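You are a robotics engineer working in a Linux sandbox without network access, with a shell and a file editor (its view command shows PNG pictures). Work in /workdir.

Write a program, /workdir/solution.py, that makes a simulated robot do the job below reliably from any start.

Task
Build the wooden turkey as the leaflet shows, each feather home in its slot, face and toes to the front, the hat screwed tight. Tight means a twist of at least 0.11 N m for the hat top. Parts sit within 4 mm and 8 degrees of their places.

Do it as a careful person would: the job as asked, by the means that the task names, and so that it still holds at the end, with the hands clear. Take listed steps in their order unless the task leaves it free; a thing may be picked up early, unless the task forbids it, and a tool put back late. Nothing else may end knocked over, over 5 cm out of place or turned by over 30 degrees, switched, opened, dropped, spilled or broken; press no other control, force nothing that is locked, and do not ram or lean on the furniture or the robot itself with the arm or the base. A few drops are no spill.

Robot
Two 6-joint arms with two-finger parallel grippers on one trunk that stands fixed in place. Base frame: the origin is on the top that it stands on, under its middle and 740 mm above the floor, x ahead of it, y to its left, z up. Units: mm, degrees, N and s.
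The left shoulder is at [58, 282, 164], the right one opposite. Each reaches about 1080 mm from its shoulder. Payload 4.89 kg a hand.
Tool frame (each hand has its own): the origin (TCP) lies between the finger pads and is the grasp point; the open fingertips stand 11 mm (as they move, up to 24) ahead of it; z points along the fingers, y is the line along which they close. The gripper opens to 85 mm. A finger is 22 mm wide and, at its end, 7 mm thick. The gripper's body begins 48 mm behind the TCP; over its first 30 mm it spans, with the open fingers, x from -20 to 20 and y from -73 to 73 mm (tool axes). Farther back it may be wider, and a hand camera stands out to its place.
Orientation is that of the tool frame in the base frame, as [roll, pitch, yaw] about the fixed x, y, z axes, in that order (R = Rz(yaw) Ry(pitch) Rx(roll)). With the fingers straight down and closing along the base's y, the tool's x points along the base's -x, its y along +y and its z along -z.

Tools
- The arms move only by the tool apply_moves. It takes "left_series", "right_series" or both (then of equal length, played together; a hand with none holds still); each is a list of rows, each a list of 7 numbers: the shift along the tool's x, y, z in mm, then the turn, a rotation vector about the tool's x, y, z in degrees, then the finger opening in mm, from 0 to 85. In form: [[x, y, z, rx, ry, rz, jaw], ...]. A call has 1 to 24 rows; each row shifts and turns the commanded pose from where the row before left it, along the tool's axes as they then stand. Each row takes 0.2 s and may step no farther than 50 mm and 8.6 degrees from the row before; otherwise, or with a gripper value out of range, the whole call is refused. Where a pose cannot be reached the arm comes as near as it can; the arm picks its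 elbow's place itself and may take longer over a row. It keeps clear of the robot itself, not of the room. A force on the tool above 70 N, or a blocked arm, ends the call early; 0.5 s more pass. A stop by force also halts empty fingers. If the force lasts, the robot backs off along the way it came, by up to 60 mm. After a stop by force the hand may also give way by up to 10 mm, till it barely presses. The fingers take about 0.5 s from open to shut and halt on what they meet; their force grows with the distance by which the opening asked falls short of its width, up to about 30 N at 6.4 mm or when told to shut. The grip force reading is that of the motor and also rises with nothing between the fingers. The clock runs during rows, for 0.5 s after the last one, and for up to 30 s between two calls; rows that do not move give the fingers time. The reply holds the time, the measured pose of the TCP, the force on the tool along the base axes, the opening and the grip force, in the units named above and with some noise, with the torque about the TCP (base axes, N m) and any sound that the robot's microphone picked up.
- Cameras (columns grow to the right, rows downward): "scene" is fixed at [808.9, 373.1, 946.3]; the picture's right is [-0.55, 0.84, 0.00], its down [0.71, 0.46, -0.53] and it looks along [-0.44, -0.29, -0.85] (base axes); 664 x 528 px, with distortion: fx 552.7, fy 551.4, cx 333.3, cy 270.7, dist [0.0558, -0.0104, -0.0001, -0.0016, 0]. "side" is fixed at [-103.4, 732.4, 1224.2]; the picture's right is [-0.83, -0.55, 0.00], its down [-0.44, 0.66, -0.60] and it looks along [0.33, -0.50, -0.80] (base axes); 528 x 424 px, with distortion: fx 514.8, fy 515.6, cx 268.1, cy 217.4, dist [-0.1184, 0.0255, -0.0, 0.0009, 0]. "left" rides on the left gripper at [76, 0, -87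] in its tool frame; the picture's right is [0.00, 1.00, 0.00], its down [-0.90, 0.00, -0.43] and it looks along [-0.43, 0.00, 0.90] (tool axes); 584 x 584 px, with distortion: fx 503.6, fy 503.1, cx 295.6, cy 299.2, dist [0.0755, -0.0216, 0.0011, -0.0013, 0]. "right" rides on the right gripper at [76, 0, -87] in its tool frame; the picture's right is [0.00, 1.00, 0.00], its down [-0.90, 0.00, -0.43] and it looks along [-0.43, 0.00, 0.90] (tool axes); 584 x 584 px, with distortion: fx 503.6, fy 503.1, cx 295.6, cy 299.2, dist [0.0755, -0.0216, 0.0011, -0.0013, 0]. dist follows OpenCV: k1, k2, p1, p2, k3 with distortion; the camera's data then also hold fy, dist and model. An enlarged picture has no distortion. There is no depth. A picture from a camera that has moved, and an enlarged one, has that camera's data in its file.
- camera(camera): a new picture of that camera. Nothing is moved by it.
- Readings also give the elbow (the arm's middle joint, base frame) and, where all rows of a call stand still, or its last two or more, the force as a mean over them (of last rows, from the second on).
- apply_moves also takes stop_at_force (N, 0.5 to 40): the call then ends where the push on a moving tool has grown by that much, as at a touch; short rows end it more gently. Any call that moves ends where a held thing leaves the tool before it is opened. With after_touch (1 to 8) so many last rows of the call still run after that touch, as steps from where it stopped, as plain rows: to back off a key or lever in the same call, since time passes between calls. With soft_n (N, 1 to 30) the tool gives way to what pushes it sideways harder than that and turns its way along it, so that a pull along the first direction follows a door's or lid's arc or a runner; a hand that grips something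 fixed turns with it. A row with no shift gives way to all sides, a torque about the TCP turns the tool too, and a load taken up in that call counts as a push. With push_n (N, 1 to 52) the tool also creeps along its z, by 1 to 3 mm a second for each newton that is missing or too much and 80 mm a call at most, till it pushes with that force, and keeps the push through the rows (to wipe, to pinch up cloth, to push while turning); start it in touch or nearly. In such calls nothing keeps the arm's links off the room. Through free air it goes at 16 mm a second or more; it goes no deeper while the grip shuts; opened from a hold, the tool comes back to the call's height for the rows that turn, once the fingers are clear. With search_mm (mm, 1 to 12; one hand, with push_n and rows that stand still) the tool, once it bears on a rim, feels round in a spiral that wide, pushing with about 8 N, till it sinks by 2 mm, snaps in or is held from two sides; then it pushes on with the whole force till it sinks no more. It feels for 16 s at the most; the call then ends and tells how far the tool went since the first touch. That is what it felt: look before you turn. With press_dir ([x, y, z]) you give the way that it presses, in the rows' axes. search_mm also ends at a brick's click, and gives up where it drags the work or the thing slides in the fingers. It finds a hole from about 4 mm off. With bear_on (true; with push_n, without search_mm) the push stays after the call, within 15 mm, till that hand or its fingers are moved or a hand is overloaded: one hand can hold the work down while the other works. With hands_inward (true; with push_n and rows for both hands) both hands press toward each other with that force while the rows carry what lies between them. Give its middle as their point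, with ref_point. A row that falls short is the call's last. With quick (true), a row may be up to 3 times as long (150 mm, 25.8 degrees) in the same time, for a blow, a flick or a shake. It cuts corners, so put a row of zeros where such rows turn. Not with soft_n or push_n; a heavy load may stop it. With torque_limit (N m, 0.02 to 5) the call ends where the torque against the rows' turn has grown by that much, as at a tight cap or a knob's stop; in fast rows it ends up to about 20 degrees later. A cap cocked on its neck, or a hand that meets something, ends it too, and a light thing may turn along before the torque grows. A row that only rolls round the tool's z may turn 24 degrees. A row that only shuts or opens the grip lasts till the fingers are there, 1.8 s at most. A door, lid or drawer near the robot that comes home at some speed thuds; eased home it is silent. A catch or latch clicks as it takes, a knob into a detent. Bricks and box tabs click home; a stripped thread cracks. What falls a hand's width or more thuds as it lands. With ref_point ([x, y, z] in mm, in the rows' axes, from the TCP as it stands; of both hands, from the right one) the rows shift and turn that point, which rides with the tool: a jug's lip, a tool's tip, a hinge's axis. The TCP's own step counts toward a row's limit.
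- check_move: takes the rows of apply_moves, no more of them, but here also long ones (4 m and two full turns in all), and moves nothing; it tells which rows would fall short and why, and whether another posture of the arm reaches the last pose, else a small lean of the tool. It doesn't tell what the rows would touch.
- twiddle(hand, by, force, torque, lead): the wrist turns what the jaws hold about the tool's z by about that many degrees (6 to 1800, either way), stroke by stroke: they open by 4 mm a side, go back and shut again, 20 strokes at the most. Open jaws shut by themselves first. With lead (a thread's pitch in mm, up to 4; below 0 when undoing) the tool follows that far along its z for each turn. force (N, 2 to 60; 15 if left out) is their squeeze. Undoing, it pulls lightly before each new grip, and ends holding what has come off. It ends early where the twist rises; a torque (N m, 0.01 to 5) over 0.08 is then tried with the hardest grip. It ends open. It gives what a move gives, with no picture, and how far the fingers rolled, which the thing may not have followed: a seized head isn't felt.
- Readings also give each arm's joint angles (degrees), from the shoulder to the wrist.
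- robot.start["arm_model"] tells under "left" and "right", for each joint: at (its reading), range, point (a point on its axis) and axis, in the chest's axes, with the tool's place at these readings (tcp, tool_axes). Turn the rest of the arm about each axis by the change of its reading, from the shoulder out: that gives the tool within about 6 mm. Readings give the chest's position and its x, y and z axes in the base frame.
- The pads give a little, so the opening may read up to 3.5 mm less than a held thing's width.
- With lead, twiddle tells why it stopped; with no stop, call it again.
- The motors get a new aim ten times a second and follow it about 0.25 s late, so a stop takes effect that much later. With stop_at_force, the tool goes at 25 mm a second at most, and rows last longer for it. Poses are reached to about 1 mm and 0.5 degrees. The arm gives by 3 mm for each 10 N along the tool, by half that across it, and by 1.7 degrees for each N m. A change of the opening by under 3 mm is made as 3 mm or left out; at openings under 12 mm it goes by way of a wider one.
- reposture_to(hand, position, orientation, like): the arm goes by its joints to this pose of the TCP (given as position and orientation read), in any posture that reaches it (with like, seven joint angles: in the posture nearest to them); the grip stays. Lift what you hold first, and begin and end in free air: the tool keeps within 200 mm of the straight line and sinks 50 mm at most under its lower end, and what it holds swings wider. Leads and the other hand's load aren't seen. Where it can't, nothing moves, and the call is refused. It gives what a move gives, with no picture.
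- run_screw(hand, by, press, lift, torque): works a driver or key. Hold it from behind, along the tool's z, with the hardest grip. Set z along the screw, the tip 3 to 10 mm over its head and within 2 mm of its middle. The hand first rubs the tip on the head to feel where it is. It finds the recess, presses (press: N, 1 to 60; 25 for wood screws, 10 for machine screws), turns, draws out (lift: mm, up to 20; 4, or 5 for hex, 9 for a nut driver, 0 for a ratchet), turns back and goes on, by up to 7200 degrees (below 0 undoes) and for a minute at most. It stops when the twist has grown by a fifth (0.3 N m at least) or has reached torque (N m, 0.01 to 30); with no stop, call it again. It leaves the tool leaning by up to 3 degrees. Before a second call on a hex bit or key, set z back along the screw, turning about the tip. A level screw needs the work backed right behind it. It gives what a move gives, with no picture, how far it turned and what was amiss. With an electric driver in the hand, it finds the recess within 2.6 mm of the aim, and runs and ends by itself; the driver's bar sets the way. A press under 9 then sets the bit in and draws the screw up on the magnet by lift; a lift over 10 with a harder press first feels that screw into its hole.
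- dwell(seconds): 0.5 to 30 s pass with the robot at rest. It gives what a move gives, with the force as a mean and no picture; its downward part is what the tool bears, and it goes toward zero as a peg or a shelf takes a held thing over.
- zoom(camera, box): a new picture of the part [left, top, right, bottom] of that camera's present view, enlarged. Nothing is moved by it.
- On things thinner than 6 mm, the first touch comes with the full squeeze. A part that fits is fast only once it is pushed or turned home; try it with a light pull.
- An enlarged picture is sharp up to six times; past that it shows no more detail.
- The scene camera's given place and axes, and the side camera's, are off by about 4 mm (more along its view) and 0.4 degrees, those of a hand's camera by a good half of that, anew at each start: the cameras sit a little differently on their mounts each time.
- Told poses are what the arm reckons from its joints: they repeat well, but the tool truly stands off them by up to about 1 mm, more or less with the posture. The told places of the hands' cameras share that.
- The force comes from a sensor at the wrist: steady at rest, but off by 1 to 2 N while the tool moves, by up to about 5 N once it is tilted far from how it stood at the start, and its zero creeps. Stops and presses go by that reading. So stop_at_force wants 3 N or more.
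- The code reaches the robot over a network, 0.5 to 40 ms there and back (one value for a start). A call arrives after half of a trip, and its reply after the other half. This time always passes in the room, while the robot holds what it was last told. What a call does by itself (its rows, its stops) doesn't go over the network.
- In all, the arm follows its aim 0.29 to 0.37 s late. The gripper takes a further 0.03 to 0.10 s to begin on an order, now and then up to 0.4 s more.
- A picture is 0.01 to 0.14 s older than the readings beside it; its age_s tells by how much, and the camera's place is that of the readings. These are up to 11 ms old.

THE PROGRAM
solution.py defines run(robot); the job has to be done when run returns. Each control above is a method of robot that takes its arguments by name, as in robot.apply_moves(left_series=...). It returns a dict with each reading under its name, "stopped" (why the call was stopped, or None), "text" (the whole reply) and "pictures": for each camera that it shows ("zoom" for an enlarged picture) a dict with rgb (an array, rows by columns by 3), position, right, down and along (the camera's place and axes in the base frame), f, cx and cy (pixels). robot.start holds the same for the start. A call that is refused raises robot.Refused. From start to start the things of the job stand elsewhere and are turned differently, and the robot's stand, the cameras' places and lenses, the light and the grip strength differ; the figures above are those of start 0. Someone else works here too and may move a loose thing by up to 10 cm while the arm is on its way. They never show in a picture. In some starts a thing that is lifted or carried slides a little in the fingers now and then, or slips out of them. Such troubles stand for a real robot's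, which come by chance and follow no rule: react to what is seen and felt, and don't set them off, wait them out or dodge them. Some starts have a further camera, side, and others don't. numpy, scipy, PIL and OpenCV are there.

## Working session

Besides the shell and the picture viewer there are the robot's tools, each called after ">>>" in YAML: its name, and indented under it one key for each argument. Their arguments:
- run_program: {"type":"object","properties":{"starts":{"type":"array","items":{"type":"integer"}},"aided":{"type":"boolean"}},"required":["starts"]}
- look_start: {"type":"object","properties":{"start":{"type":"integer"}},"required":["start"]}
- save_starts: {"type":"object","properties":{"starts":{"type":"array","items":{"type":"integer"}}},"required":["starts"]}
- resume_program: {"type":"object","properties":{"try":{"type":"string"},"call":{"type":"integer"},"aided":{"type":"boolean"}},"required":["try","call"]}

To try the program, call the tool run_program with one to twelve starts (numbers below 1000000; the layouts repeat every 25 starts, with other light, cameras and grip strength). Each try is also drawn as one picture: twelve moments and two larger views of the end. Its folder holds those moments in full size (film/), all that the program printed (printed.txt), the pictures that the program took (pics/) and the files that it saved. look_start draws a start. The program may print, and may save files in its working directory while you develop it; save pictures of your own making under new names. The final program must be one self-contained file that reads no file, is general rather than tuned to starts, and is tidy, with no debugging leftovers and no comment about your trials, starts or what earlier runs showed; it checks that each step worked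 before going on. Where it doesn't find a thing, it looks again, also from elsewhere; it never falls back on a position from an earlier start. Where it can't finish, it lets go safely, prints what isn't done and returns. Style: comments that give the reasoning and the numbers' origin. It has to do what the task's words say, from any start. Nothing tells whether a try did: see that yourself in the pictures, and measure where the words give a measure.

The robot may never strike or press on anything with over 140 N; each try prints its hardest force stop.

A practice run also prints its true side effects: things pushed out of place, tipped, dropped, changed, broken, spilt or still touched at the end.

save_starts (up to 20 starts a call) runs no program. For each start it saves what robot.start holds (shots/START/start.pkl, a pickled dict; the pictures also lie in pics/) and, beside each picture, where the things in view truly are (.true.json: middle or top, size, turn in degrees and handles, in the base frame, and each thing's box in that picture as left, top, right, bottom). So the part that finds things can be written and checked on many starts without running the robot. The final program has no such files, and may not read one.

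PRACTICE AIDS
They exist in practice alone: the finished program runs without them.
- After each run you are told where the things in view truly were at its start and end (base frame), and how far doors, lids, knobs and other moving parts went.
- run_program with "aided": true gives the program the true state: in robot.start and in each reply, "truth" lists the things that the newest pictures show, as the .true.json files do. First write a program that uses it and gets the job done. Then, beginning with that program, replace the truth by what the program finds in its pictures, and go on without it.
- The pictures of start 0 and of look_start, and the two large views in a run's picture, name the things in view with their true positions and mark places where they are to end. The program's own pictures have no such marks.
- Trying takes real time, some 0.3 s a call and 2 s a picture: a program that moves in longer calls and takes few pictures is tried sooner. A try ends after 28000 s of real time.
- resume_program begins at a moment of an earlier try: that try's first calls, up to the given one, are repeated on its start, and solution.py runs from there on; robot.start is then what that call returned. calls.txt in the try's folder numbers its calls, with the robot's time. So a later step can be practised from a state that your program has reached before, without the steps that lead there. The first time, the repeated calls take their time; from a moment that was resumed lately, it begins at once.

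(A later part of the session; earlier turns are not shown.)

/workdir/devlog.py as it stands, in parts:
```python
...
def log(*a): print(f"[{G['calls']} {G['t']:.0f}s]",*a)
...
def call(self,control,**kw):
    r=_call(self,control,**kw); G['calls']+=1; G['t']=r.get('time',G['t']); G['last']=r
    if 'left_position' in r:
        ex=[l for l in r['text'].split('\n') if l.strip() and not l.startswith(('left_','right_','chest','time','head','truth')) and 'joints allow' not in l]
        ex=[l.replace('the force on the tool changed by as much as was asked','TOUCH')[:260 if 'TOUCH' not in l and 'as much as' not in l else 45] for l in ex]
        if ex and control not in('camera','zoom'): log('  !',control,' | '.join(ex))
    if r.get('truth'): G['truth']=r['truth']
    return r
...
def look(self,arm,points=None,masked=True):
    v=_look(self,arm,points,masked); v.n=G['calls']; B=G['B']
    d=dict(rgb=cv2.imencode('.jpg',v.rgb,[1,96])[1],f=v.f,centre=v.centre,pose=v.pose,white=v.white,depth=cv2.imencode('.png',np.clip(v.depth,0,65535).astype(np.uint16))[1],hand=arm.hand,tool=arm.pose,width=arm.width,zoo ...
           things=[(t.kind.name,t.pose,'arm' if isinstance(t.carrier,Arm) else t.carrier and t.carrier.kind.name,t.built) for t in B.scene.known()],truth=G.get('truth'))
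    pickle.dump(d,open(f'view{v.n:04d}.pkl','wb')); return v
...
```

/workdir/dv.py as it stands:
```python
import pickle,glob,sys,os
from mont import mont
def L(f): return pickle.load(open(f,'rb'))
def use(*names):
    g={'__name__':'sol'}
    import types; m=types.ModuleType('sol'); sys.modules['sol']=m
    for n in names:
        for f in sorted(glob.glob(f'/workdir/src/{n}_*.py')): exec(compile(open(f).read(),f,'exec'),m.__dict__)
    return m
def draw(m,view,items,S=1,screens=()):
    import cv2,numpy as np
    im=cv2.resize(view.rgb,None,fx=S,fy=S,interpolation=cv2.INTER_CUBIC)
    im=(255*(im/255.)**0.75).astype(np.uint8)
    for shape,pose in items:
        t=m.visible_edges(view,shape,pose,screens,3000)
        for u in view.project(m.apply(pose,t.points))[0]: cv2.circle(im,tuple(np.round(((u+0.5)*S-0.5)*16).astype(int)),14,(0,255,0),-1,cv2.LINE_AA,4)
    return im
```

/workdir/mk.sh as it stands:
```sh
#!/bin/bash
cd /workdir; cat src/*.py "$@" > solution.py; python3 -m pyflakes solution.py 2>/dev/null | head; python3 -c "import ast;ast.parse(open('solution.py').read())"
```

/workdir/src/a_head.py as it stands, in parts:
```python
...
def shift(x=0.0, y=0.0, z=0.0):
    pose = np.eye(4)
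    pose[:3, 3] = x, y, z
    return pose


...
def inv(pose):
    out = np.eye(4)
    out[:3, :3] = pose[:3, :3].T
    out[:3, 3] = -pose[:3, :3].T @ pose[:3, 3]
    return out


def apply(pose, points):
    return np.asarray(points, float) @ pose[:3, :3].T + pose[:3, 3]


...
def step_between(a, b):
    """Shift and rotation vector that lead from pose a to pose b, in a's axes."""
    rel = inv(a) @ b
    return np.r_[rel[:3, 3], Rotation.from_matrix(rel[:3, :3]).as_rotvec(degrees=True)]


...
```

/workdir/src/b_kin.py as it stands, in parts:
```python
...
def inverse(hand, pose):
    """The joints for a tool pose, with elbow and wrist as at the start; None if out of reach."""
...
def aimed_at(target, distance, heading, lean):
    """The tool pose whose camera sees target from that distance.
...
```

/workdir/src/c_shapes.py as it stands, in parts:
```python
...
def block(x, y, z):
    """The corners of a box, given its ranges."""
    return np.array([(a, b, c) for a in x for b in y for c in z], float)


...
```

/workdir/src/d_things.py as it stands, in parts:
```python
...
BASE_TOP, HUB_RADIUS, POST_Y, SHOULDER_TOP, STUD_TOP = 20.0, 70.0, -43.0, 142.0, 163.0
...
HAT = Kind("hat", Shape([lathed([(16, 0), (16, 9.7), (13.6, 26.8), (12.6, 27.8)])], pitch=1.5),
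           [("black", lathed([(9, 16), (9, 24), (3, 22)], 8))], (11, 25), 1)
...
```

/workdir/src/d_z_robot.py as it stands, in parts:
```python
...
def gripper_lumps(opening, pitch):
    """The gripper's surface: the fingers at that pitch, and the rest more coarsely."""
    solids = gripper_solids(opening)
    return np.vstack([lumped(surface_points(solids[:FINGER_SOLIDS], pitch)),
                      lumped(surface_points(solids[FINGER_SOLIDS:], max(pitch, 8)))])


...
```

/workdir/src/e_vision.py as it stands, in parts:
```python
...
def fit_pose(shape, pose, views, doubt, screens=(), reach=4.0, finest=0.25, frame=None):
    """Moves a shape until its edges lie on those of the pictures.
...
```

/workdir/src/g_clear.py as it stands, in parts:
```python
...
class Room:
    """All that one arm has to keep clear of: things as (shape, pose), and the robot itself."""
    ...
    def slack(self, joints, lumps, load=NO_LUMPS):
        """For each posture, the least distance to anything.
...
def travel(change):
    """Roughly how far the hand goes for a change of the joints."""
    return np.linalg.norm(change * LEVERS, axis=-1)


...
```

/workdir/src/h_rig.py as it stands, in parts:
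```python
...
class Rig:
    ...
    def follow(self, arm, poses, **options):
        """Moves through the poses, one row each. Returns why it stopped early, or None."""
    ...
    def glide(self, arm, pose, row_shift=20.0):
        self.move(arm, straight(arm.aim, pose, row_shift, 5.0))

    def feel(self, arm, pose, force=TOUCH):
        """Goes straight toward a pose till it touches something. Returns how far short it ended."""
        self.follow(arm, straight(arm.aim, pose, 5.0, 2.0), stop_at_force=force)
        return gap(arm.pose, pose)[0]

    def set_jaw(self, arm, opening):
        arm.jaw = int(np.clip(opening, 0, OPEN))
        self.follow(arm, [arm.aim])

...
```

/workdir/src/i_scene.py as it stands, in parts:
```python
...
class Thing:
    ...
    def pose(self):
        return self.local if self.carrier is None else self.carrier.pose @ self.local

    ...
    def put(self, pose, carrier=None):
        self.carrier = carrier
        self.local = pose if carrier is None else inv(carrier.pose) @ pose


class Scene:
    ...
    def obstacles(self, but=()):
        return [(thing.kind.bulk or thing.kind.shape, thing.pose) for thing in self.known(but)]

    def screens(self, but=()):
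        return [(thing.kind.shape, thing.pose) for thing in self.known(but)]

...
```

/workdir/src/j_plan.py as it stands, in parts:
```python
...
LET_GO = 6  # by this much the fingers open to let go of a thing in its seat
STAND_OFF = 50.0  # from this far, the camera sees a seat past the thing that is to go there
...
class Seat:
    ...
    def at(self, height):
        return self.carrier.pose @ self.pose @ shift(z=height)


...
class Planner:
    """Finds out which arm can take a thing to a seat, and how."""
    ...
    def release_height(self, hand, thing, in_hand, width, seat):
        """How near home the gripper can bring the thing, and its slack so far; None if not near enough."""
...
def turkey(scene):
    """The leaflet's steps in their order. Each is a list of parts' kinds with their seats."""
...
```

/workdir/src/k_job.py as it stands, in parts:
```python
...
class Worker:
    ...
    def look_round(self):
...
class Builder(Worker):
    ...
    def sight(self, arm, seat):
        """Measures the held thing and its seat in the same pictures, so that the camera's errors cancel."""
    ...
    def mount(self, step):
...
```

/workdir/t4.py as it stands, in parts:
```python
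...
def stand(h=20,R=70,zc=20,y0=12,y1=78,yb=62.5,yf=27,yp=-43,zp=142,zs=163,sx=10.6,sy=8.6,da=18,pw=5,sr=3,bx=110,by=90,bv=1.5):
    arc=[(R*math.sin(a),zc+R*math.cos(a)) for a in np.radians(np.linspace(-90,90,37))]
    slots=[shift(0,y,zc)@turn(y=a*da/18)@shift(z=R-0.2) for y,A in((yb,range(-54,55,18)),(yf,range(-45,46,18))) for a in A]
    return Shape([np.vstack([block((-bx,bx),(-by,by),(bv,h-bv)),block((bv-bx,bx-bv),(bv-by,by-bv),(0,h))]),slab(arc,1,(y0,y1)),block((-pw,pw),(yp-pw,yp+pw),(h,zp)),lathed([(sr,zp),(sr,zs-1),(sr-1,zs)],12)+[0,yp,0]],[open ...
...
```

View /workdir/v/a.png

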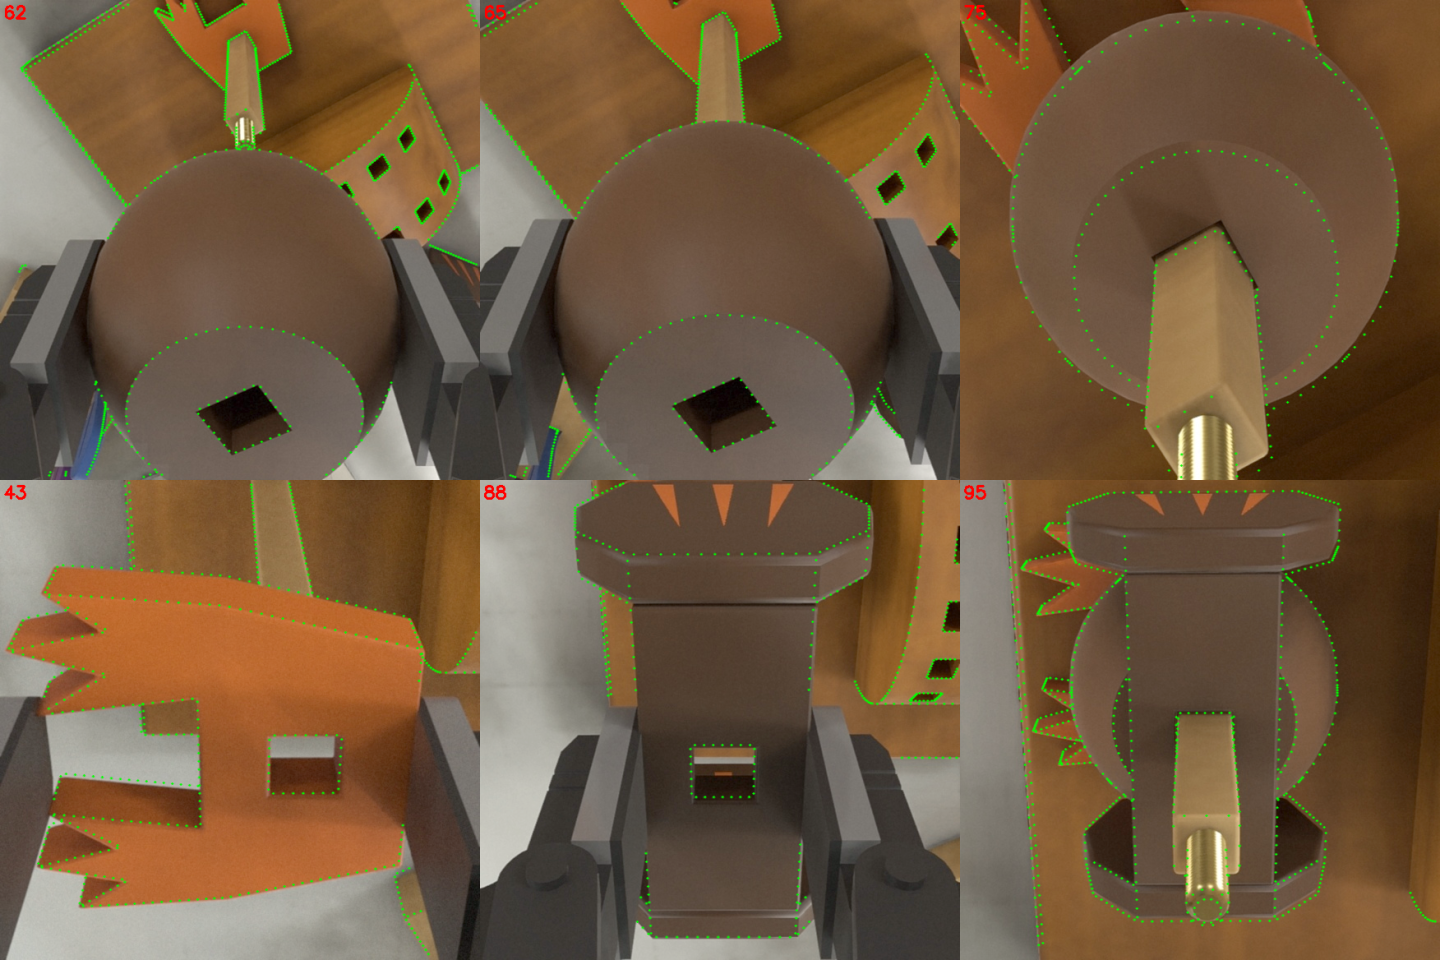

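```bash
cd /workdir && cat > x2.py <<'EOF'

def insert(self, arm, seat, width):
    thing, rig = arm.load, self.rig
    def tool_at(height): return seat.at(height) @ inv(thing.local)
    self.travel(arm, tool_at(seat.entry + STAND_OFF), [tool_at(seat.spare)])
    self.sight(arm, seat); g1=tool_at(seat.entry-21)
    rig.glide(arm, tool_at(seat.entry + 8))
    self.sight(arm, seat); log('  second sight moves goal by',step_between(g1,tool_at(seat.entry-21)))
    release = Planner(self.scene).release_height(arm.hand, thing, thing.local, width, seat)
    rig.glide(arm, tool_at(seat.entry + 3))
    goal=tool_at(release[0] - (1 if release[0] == 0 else 0))
    short = rig.feel(arm, goal)
    log('bottom at', round(apply(inv(self.scene.stand.pose),thing.pose[:3,3])[2],1))
    if thing.kind is HAT:
        rig.look(arm,thing.corners)
        z0=arm.pose
        for k in range(5):
            r=rig.call('twiddle',hand=arm.hand,by=900 if k else 180,torque=0.16,lead=1.0)
            log('twiddle',step_between(z0,arm.pose),arm.force,r[arm.hand+'_torque'],arm.width,arm.joints)
            arm.aim=arm.pose
            v=[rig.look(arm,thing.corners)]
            f=fit_pose(thing.kind.shape,thing.pose,v,[2,2,4,1,1,1],self.scene.screens([thing]))
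            log('hat',round(f.match,2),(inv(self.scene.stand.pose)@f.pose)[:3,3])
            if 'twist' in r['text'] or 'torque ' in str(r['stopped']): break
    elif short > 3.5:
        rig.follow(arm,[arm.aim]*2,push_n=8,search_mm=3)
        log('after search',step_between(goal,arm.pose),arm.force)
        arm.aim=arm.pose
    rig.set_jaw(arm, width + LET_GO)
    arm.load = None
    away = shift(*seat.at(0)[:3, 2] * (seat.entry + 40 - release[0]))
    thing.put(seat.at(0), seat.carrier)
    rig.glide(arm, away @ arm.aim)
    v=[rig.look(arm),rig.look(arm,thing.corners)]
    self.scene.follow(self.scene.stand,v[:1])
    f=fit_pose(thing.kind.shape,thing.pose,v,[.5,.5,4,1,1,4],self.scene.screens([thing]))
    log('seated',round(f.match,2),step_between(thing.pose,f.pose))
Builder.insert=insert
def side_views(B,point,size,n=2):
    done=0
    for heading in range(0,360,30):
        for arm,lean in product(B.arms,(80,70,60)):
            T=aimed_at(point,260,heading,lean); q=inverse(arm.hand,T)
            if q is None or arm.load or Room(arm.hand,B.scene.obstacles()).slack([q],gripper_lumps(85,10))[0]<16: continue
            try: B.travel(arm,T)
            except Setback as e: print(e); continue
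            B.rig.look(arm,point+block((-size,size),(-size,size),(-size,size))); log('side view',heading,lean); done+=1
            if done>=n: return
            break
def run(robot):
    B=Builder(robot); B.look_round()
    for step in turkey(B.scene)[2:]:
        while step: B.mount(step)
    side_views(B,apply(B.scene.stand.pose,[0,POST_Y,135]),35,2)
EOF
./mk.sh devlog.py x2.py
cat > pr.sh <<'EOF'
#!/bin/bash
grep -v "^  File\|^    " /workdir/runs/$(printf %03d $1)_*/printed.txt
EOF
chmod +x pr.sh
```

```text
(no output)
```

>>> run_program:
  starts: [2]

```text
start 2: the program crashed; ended at 251 s after 164 calls; force stops 0; side effects: turkey hat is still touched; picture: runs/016_start2/film.png
truly, at the start (base frame, mm): turkey stand middle [368.0, -88.0, 81.0], turned 12.0 degrees; red feather middle [310.0, 103.0, 75.0], turned -73.0 degrees; orange feather middle [262.0, 264.0, 75.0], turned -73.0 degrees; yellow feather middle [348.0, 202.0, 75.0], turned -73.0 degrees; green feather middle [294.0, 157.0, 75.0], turned -73.0 degrees; yellow feather middle [364.0, 149.0, 75.0], turned -73.0 degrees; orange feather middle [278.0, 211.0, 75.0], turned -73.0 degrees; red feather middle [332.0, 256.0, 75.0], turned -73.0 degrees; purple feather middle [402.0, -397.0, 51.0], turned -90.0 degrees; cream feather middle [338.0, -373.0, 51.0], turned -90.0 degrees; blue feather middle [402.0, -349.0, 51.0], turned -90.0 degrees; blue feather middle [338.0, -325.0, 51.0], turned -90.0 degrees; cream feather middle [402.0, -445.0, 51.0], turned -90.0 degrees; purple feather middle [338.0, -421.0, 51.0], turned -90.0 degrees; orange feet middle [161.0, -72.0, 5.0], turned 155.0 degrees; turkey body middle [250.0, -430.0, 28.0], turned -121.0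 degrees
truly, at the end (base frame, mm): turkey stand middle [366.0, -89.0, 81.0], turned 11.0 degrees; red feather middle [310.0, 103.0, 75.0], turned -73.0 degrees; orange feather middle [262.0, 264.0, 75.0], turned -73.0 degrees; yellow feather middle [348.0, 202.0, 75.0], turned -73.0 degrees; green feather middle [294.0, 157.0, 75.0], turned -73.0 degrees; yellow feather middle [364.0, 149.0, 75.0], turned -73.0 degrees; orange feather middle [278.0, 211.0, 75.0], turned -73.0 degrees; red feather middle [332.0, 256.0, 75.0], turned -73.0 degrees; purple feather middle [402.0, -397.0, 51.0], turned -90.0 degrees; cream feather middle [338.0, -373.0, 51.0], turned -90.0 degrees; blue feather middle [402.0, -349.0, 51.0], turned -90.0 degrees; blue feather middle [338.0, -325.0, 51.0], turned -90.0 degrees; cream feather middle [402.0, -445.0, 51.0], turned -90.0 degrees; purple feather middle [338.0, -421.0, 51.0], turned -90.0 degrees; orange feet middle [377.0, -144.0, 25.0], turned 10.0 degrees; turkey body middle [374.0, -131.0, 58.0], turned -170.0 degrees
-0.3 -1.5 -6.9]
[133 208s]   follow brim True 0.62 n96 s0.43 [ 0.8 -0.8 -4.5]
[134 210s]   feel short 0.8 off [-0.2 -0.6  0.5  0.1 -0.4 -0.1] F [-0.7 -0.3  0.4]
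[135 211s]   jaw 0 -> 51.9 F [-0.3 -0.3  0.7]
[138 216s]   follow stand True 0.76 n318 s0.50 [-0.1 -0.1 -0. ]
[139 216s]   in hand 0.51 n154 [-1.6  1.3  1.9  0.3 -1.2  0.4]
[141 218s]   follow stand True 0.76 n316 s0.48 [-0.1  0.3 -0. ]
[142 218s]   in hand 0.74 n151 [-1.   0.3  0.2 -1.2 -0.2  0. ]
[142 218s]   second sight moves goal by [-1.3 -0.1  0.1 -1.   1.  -0. ]
[144 221s]   ! apply_moves stopped in row 5 (left hand): TOUCH; the comm
[144 221s]   feel short 4.4 off [ 0.1 -0.5 -4.3 -0.2  0.1 -0.3] F [0.1 0.6 1.4]
[144 221s] bottom at 147.3
[145 227s]   ! apply_moves the left tool went since the first touch: [-2.3, 0.8, -0.1] | stopped in row 2 (left hand): it sank and bears again, or is held from two sides; the commanded pose is now the measured one
[145 227s] after search [ 1.5 -2.3 -3.9 -0.4 -0.4 -0.2] [-0.5  0.2  1.3]
[146 228s]   jaw 58 -> 58.0 F [0.1 0.5 0.1]
[149 229s]   follow stand True 0.74 n313 s0.50 [-1.6 -0.3 -0.7]
[149 229s] seated 0.72 [-0.4  0.4  3.  -0.8 -1.3 -0.6]
[149 229s] PICK hat right (462,-464,-1;29) grip cost 0.0 w 32 open 52 cpu 30
[152 238s]   follow hat True 0.61 n109 s0.43 [-1.4  2.5  5.5]
[154 240s]   follow hat True 0.60 n116 s0.43 [ 0.4 -0.2  3.3]
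[155 242s]   feel short 0.7 off [-0.6 -0.3 -0.2 -0.2 -0.   0.1] F [-0.1 -0.1  0.3]
[156 243s]   jaw 0 -> 31.6 F [-0.2  0.   0.4]
[159 248s]   follow stand True 0.73 n326 s0.49 [ 1.5  0.7 -0.1]
[160 248s]   in hand 0.77 n147 [-1.1  1.6  2.3 -0.1  0.6 -0. ]
[162 249s]   follow stand True 0.73 n337 s0.50 [0.1 1.2 0.2]
[163 249s]   in hand 0.76 n146 [ 0.3  0.1  0.1 -0.5 -0.3 -0.5]
[163 249s]   second sight moves goal by [ 0.1  0.1 -0.   0.1  0.6 -0.4]
Traceback (most recent call last):
  File "solution.py", line 1844, in run
    while step: B.mount(step)
                ~~~~~~~^^^^^^
  File "solution.py", line 1727, in mount
    self.insert(plan.arm, plan.seat, plan.grip.width)
    ~~~~~~~~~~~^^^^^^^^^^^^^^^^^^^^^^^^^^^^^^^^^^^^^^
  File "solution.py", line 1802, in insert
    goal=tool_at(release[0] - (1 if release[0] == 0 else 0))
                 ~~~~~~~^^^
TypeError: 'NoneType' object is not subscriptable
```

```bash
cd /workdir && ./pr.sh 16 | sed -n '1,200p' | grep -v "follow stand\|jaw\|feel short 0" | cut -c1-150 | head -64; python3 vw.py 16 139 142 149 160 163 128
```

```text
[26 26s]  search stand 0.38 (369,-87,-0;12) views 10
[26 26s]  search long rack 0.49 (318,194,-0;-73) views 10
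[26 26s]  search short rack 0.43 (373,-386,-2;90) views 10
[26 26s]  search colour card 0.59 (529,162,-1;7) views 10
[26 26s]  search leaflet 0.56 (501,-509,-2;-1) views 10
[26 26s]  search feet 0.46 (156,-84,-2;155) views 10
[26 26s]  search body 0.48 (252,-431,-0;57) views 10
[26 26s]  search wings 0.57 (135,246,-2;56) views 10
[26 26s]  search head 0.45 (191,-256,-1;-29) views 10
[26 26s]  search brim 0.80 (458,340,1;1) views 10
[26 26s]  search hat 0.50 (462,-464,-1;29) views 10
[26 26s]  search collar 0.40 (447,146,0;-1) views 10
[26 26s] PICK feet right (156,-84,-2;155) grip cost 0.0 w 56.5 open 76 cpu 22
[28 52s]   follow feet True 0.79 n282 s0.61 [ 1.1 -0.1  0.1]
[30 54s]   follow feet True 0.79 n288 s0.61 [-0.2  0.2 -0.1]
[31 55s]   feel short 1.0 off [-0.3  1.  -0.2 -0.1  0.1  0.2] F [ 0.1 -0.1  0.2]
[36 63s]   in hand 0.68 n526 [-0.1  0.1  0.2 -0.6 -0.7 -0.1]
[39 65s]   in hand 0.68 n507 [-0.3 -0.3  0.3  0.1  0.2  0.1]
[39 65s]   second sight moves goal by [ 0.3  0.2  0.3 -0.  -0.3  0.2]
[41 70s] bottom at 95.2
[45 73s] seated 0.82 [-0.7 -1.1  1.5 -0.3  0.4 -1.7]
[45 73s] PICK body left (252,-431,-0;57) grip cost 0.2 w 58 open 78 cpu 23
[48 83s]   follow body True 0.73 n144 s0.47 [-0.   3.   1.9]
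[50 85s]   follow body True 0.74 n145 s0.49 [-0.2  0.3  0. ]
[56 93s]   in hand 0.73 n230 [-0.1  0.1 -1.2  0.1  0.2  0.2]
[59 95s]   in hand 0.74 n230 [-0.3  0.8 -0.1  0.1  0.1  0. ]
[59 95s]   second sight moves goal by [-0.3 -0.3 -0.1 -0.  -0.1  0. ]
[61 100s] bottom at 77.0
[65 104s] seated 0.65 [ 0.1 -0.1  1.4  0.   0.1 -1. ]
[65 104s] PICK wings right (135,246,-2;56) grip cost 0.0 w 28 open 48 cpu 24
[65 104s]   way left 5 0.7s
[69 116s]   follow wings True 0.70 n248 s0.52 [ 0.4 -1.  -0.5]
[71 118s]   follow wings True 0.71 n260 s0.55 [ 0.  -0.1  0. ]
[74 123s]   way right 3 0.1s
[77 127s]   in hand 0.58 n332 [-0.2 -0.4  0.2 -0.5 -0.8 -0.3]
[80 128s]   in hand 0.57 n333 [-0.3 -0.2  0.2 -0.2  0.4  0. ]
[80 128s]   second sight moves goal by [ 0.2  0.1  0.  -0.3 -0.4  0.1]
[82 133s] bottom at 56.9
[86 136s] seated 0.63 [ 0.  -0.9  0.  -0.3 -0.8 -0.4]
[86 136s] PICK collar right (447,146,0;-1) grip cost 0.0 w 32 open 52 cpu 27
[88 140s]   follow collar True 0.69 n133 s0.34 [0.4 0.4 0.1]
[90 142s]   follow collar True 0.61 n132 s0.45 [-0.2  0.1 -0.2]
[96 148s]   in hand 0.67 n195 [-0.7 -1.2  2.2 -0.2  0.3  0.5]
[99 150s]   in hand 0.72 n196 [ 0.1  0.1  0.5  0.2 -0.2 -0.2]
[99 150s]   second sight moves goal by [-0.1 -0.   0.3 -0.1  0.3 -0.1]
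[101 153s]   ! apply_moves stopped in row 7 (right hand): TOUCH; the com
[101 153s]   feel short 43.9 off [  0.   -0.4 -43.9  -0.2   0.    0.4] F [-0.8 -1.1  0.4]
[101 153s] bottom at 141.6
[102 160s]   ! apply_moves the right tool went since the first touch: [-0.8, -0.7, -45.8] | stopped in row 2 (right hand): it sank and bears again, or
[102 160s] after search [ 1.2  0.3  1.9 -0.  -0.2  0.4] [0.3 0.2 1.3]
[106 163s] seated 0.83 [-0.7 -1.2  3.2 -0.2 -0.  -0.1]
[106 163s] PICK head left (191,-256,-1;-29) grip cost 0.0 w 42 open 62 cpu 27
[107 167s]   way left None 1.0s
[111 180s]   follow head True 0.63 n168 s0.41 [-2.9 -2.2  1.2]
[113 181s]   follow head True 0.70 n166 s0.38 [-0.1  0.3  0.3]
[119 189s]   in hand 0.62 n258 [ 0.3 -0.   0.2  0.1 -0.3  0.2]
[122 191s]   in hand 0.59 n259 [ 0.2  0.1 -0.3  0.5  0.   0.3]
[122 191s]   second sight moves goal by [-0.1 -0.1 -0.2  0.  -0.2  0.2]
[124 194s]   ! apply_moves stopped in row 8 (left hand): TOUCH; the comm
[124 194s]   feel short 33.4 off [ -0.5  -0.5 -33.4  -0.   -0.1   0.2] F [-0.5 -0.7  0.3]
[124 194s] bottom at 140.4
[125 200s]   ! apply_moves the left tool went since the first touch: [0.1, 0.1, -9.9] | stopped in row 2 (left hand): it sank and bears again, or is h
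[125 200s] after search [ 0.1 -0.3 -1.9 -0.1 -0.3 -0.4] [-0.6 -0.1  2.8]
[129 202s] seated 0.64 [-0.3  0.3  1.4 -0.2 -0.  -0.1]
```

View /workdir/v/a.png

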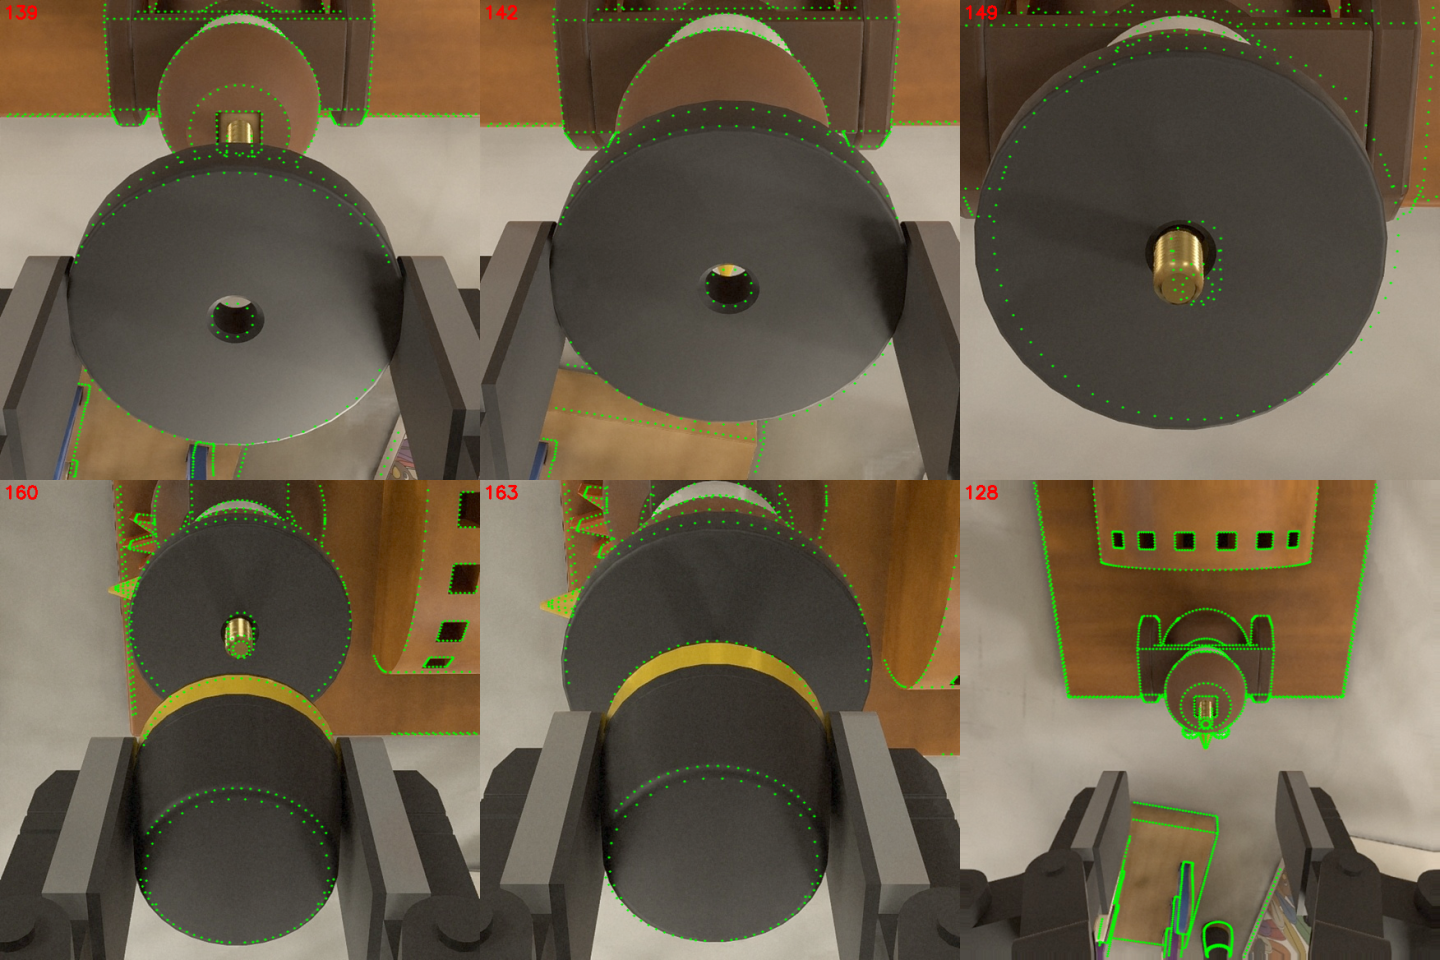

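```bash
cd /workdir && wc -l src/*.py && cat src/a_head.py src/b_kin.py src/c_shapes.py
```

```text
   79 src/a_head.py
   97 src/b_kin.py
  111 src/c_shapes.py
  162 src/d_things.py
  118 src/d_z_robot.py
  210 src/e_vision.py
  151 src/f_search.py
  133 src/g_clear.py
  140 src/h_rig.py
  133 src/i_scene.py
  189 src/j_plan.py
  218 src/k_job.py
 1741 total
"""Builds the wooden turkey."""
import math
from dataclasses import dataclass, replace
from functools import lru_cache
from itertools import product, takewhile

import cv2
import numpy as np
from scipy.optimize import linear_sum_assignment
from scipy.sparse.csgraph import dijkstra
from scipy.spatial import ConvexHull
from scipy.spatial.transform import Rotation


# ---------------------------------------------------------------- poses
# A pose is a 4 x 4 matrix; lengths are in mm and angles in degrees.

X, Y, Z = np.eye(3)


def shift(x=0.0, y=0.0, z=0.0):
    pose = np.eye(4)
    pose[:3, 3] = x, y, z
    return pose


def turn(x=0.0, y=0.0, z=0.0):
    """The turn by a rotation vector."""
    pose = np.eye(4)
    pose[:3, :3] = cv2.Rodrigues(np.radians([float(x), float(y), float(z)]))[0]
    return pose


def inv(pose):
    out = np.eye(4)
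    out[:3, :3] = pose[:3, :3].T
    out[:3, 3] = -pose[:3, :3].T @ pose[:3, 3]
    return out


def apply(pose, points):
    return np.asarray(points, float) @ pose[:3, :3].T + pose[:3, 3]


def placed(poses, points):
    """The points under each of n poses: (n, points, 3)."""
    return np.asarray(points, float) @ poses[:, :3, :3].transpose(0, 2, 1) + poses[:, None, :3, 3]


def step_between(a, b):
    """Shift and rotation vector that lead from pose a to pose b, in a's axes."""
    rel = inv(a) @ b
    return np.r_[rel[:3, 3], Rotation.from_matrix(rel[:3, :3]).as_rotvec(degrees=True)]


def stepped(step):
    return shift(*step[:3]) @ turn(*step[3:])


def gap(a, b):
    """Distance and angle between two poses."""
    step = step_between(a, b)
    return np.linalg.norm(step[:3]), np.linalg.norm(step[3:])


def on_table(x, y, yaw=0.0, z=0.0):
    return shift(x, y, z) @ turn(z=yaw)


def yaw_of(pose):
    return math.degrees(math.atan2(pose[1, 0], pose[0, 0]))


def unit(v):
    v = np.asarray(v, float)
    return v / np.maximum(np.linalg.norm(v, axis=-1, keepdims=True), 1e-9)


DOWN = turn(y=180)  # the tool with its fingers straight down


# ---------------------------------------------------------------- arms
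# The link lengths are read off robot.start["arm_model"]. The right arm is the left one's
# mirror image. Joint vectors leave out the third joint, which is locked.

HANDS = ("left", "right")
MIRROR = np.diag([1.0, -1.0, 1.0, 1.0])
BASE = np.array([60.0, 420.0, 164.0])
UPPER_ARM, FOREARM, WRIST_LINK, TOOL_LENGTH = 425.0, 392.0, 100.0, 242.0
SHOULDER_OUT, ELBOW_IN, WRIST_OUT = 138.0, 131.0, 127.0
# The joints' ranges less a margin; the elbow and the wrist also stay off their
# stretched postures, where small steps of the tool need large ones of the joints.
JOINT_LOW = np.array([-165.0, -90.0, 14.0, -62.0, 14.0, -171.0])
JOINT_HIGH = np.array([165.0, 108.0, 160.0, 268.0, 166.0, 171.0])
LEAST_AHEAD = 90.0  # with the wrist nearer over the column than this, the column would have to whirl
CAMERA_AT = np.array([76.0, 0.0, -87.0])  # the hand camera in the tool frame
CAMERA_LEAN = 25.5  # its view leans toward the fingers by this angle


def other(hand):
    return HANDS[hand == "left"]


def turns_about(axis, angles):
    return Rotation.from_rotvec(np.outer(angles, axis), degrees=True).as_matrix()


def forward(hand, joints):
    """For n joint vectors: the 8 points from base to TCP (n, 8, 3) and the tool's poses."""
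    q = np.atleast_2d(joints)
    column = turns_about(Z, -q[:, 0])
    upper = column @ turns_about(Y, q[:, 1])
    fore = upper @ turns_about(Y, q[:, 2])
    wrist = fore @ turns_about(Y, -q[:, 3])
    tool = wrist @ turns_about(X, q[:, 4] - 90) @ turns_about(Z, q[:, 5]) @ DOWN[:3, :3]
    side = column[:, :, 1]
    links = [np.tile(BASE, (len(q), 1)), -SHOULDER_OUT * side, UPPER_ARM * upper[:, :, 2],
             ELBOW_IN * side, FOREARM * fore[:, :, 2], -WRIST_OUT * side,
             WRIST_LINK * wrist[:, :, 0], TOOL_LENGTH * tool[:, :, 2]]
    points = np.cumsum(np.stack(links, 1), 1)
    poses = np.tile(np.eye(4), (len(q), 1, 1))
    poses[:, :3, :3], poses[:, :3, 3] = tool, points[:, -1]
    if hand == "right":
        return points * [1, -1, 1], MIRROR @ poses @ MIRROR
    return points, poses


def wrist_ahead(joints):
    """How far the wrist stands ahead of the column, in the arm's plane."""
    _, shoulder, elbow, wrist = np.radians(np.atleast_2d(joints)[:, :4].T)
    return UPPER_ARM * np.sin(shoulder) + FOREARM * np.sin(shoulder + elbow) + WRIST_LINK * np.cos(shoulder + elbow - wrist)


def inverse(hand, pose):
    """The joints for a tool pose, with elbow and wrist as at the start; None if out of reach."""
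    if hand == "right":
        pose = MIRROR @ pose @ MIRROR
    wrist = pose[:3, 3] - TOOL_LENGTH * pose[:3, 2] - BASE
    offset = SHOULDER_OUT - ELBOW_IN + WRIST_OUT
    ahead = wrist[0] ** 2 + wrist[1] ** 2 - offset ** 2
    if ahead < LEAST_AHEAD ** 2:
        return None
    ahead = math.sqrt(ahead)
    heading = math.atan2(wrist[1], wrist[0]) + math.atan2(offset, ahead)
    rest = turn(z=-math.degrees(heading)) @ pose @ DOWN
    pitch = math.atan2(rest[0, 2], rest[2, 2])
    x, z = ahead - WRIST_LINK * math.cos(pitch), wrist[2] + WRIST_LINK * math.sin(pitch)
    bend = (x * x + z * z - UPPER_ARM ** 2 - FOREARM ** 2) / (2 * UPPER_ARM * FOREARM)
    if abs(bend) > 1:
        return None
    elbow = math.acos(bend)
    shoulder = math.atan2(x, z) - math.atan2(FOREARM * math.sin(elbow), UPPER_ARM + FOREARM * bend)
    q = np.degrees([-heading, shoulder, elbow, shoulder + elbow - pitch,
                    math.acos(np.clip(rest[1, 2], -1, 1)), math.atan2(rest[1, 0], rest[1, 1])])
    return q if np.all(q >= JOINT_LOW) and np.all(q <= JOINT_HIGH) else None


def aimed_at(target, distance, heading, lean):
    """The tool pose whose camera sees target from that distance.

    The view leans from straight down by lean, toward the direction heading."""
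    pose = turn(z=heading) @ turn(y=CAMERA_LEAN - lean) @ DOWN
    along = pose[:3, :3] @ turn(y=-CAMERA_LEAN)[:3, 2]
    pose[:3, 3] = np.asarray(target) - distance * along - pose[:3, :3] @ CAMERA_AT
    return pose


def looking(eye, target, heading):
    """The tool pose with the camera at eye, aimed at target, the picture's foot toward heading."""
    along = unit(np.subtract(target, eye))
    right = unit(np.cross(turn(z=heading)[:3, 0], along))
    pose = np.eye(4)
    pose[:3, :3] = np.c_[np.cross(right, along), right, along]
    pose = pose @ turn(y=CAMERA_LEAN)
    pose[:3, 3] = eye - pose[:3, :3] @ CAMERA_AT
    return pose


# ---------------------------------------------------------------- shapes

class Shape:
    """A rigid thing as convex solids, with sample points along all edges that a camera may see.

    marks are closed lines that lie on a face (rims of holes), each with that face's normal."""

    def __init__(self, solids, marks=(), pitch=2.0):
        hulls = [ConvexHull(np.asarray(solid, float)) for solid in solids]
        self.marks = list(marks)
        self.corners = [hull.points[hull.vertices] for hull in hulls]
        self.planes = [np.unique(hull.equations.round(5), axis=0) for hull in hulls]
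        everything = np.vstack(self.corners)
        self.low, self.high = everything.min(0), everything.max(0)
        self.middle = (self.low + self.high) / 2
        self.radius = np.linalg.norm(everything - self.middle, axis=1).max()
        samples = []
        for index, hull in enumerate(hulls):
            rows = np.vstack([self.along(*edge, pitch) for edge in self.hull_edges(hull)])
            for planes in self.planes[:index] + self.planes[index + 1:]:  # seams are no edges
                rows = rows[(rows[:, :3] @ planes[:, :3].T + planes[:, 3]).max(1) > 0.3]
            samples.append(rows)
        for loop, normal in marks:
            samples += [self.along(a, b, normal, normal, min(pitch, 1.5))
                        for a, b in zip(loop, np.roll(loop, -1, 0))]
        samples = np.vstack(samples)
        self.points, self.tangents, self.normal_a, self.normal_b = np.split(samples[:, :12], 4, 1)
        self.length = samples[:, 12]
        bend = np.sum(self.normal_a * self.normal_b, 1)
        self.is_mark, self.is_crease = bend > 0.999999, bend < 0.8

    @staticmethod
    def hull_edges(hull):
        normals = hull.equations[:, :3]
        for face, (corners, neighbours) in enumerate(zip(hull.simplices, hull.neighbors)):
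            for k, neighbour in enumerate(neighbours):
                if neighbour > face and normals[face] @ normals[neighbour] < 0.9999:
                    a, b = hull.points[np.delete(corners, k)]
                    yield a, b, normals[face], normals[neighbour]

    @staticmethod
    def along(a, b, normal_a, normal_b, pitch):
        length = np.linalg.norm(b - a)
        count = max(1, round(length / pitch))
        points = a + np.outer((np.arange(count) + 0.5) / count, b - a)
        return np.c_[points, np.tile(np.r_[(b - a) / length, normal_a, normal_b, length / count], (count, 1))]

    def inner_points(self, count=60):
        """Points spread through the solids and up to 2.5 mm from their faces."""
        points = np.random.default_rng(0).uniform(self.low, self.high, (200 * count, 3))
        return points[self.distance(points) < -2.5][:count]

    def distance(self, points):
        """About how far points lie outside; never more than they truly do."""
        outside = np.min([(points @ planes[:, :3].T + planes[:, 3]).max(-1) for planes in self.planes], 0)
        boxed = np.linalg.norm(points - np.clip(points, self.low, self.high), axis=-1)
        return np.where(boxed > 0, np.maximum(outside, boxed), outside)

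    def hides(self, eye, points):
        """Which of the points lie behind this shape as seen from eye (both in its frame)."""
        rays = points - eye
        reach = np.linalg.norm(rays, axis=1)
        rays = rays / reach[:, None]
        toward = self.middle - eye
        near = np.flatnonzero((toward @ toward - (rays @ toward) ** 2 < self.radius ** 2))
        hidden = np.zeros(len(points), bool)
        for planes in self.planes if len(near) else ():
            slope = rays[near] @ planes[:, :3].T
            # The solids are shrunk a little, so that they do not hide their own outline.
            cut = -(planes[:, :3] @ eye + planes[:, 3] + 0.15) / np.where(abs(slope) < 1e-9, 1e-9, slope)
            enter = np.where(slope < 0, cut, 0).max(1)
            leave = np.where(slope >= 0, cut, np.inf).min(1)
            hidden[near] |= enter < np.minimum(leave, reach[near])
        return hidden


def block(x, y, z):
    """The corners of a box, given its ranges."""
    return np.array([(a, b, c) for a in x for b in y for c in z], float)


def slab(outline, axis, faces):
    """A flat outline, drawn out along one axis between two faces."""
    return np.vstack([np.insert(np.asarray(outline, float), axis, face, 1) for face in faces])


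def ring(radius, z, count=36):
    angles = np.arange(count) * 2 * np.pi / count
    return np.c_[radius * np.cos(angles), radius * np.sin(angles), np.full(count, z)]


def lathed(profile, count=36):
    return np.vstack([ring(radius, z, count) for radius, z in profile])


def barrel(radius, end_radius, height):
    """The profile of an ellipsoid with flat ends."""
    return [(math.sqrt(radius ** 2 - (radius ** 2 - end_radius ** 2) * t * t), (t + 1) * height / 2)
            for t in (-1, -0.82, -0.6, -0.33, 0, 0.33, 0.6, 0.82, 1)]


def opening(pose, x, y):
    """The rim of an x by y hole in the face that pose's z stands on."""
    return apply(pose, np.array([(-x, -y, 0), (x, -y, 0), (x, y, 0), (-x, y, 0)]) / 2), pose[:3, 2]


def mirrored(half):
    """A whole outline from its half at x > 0."""
    return [(sign * x, y) for x, y in half for sign in (-1, 1)]
```

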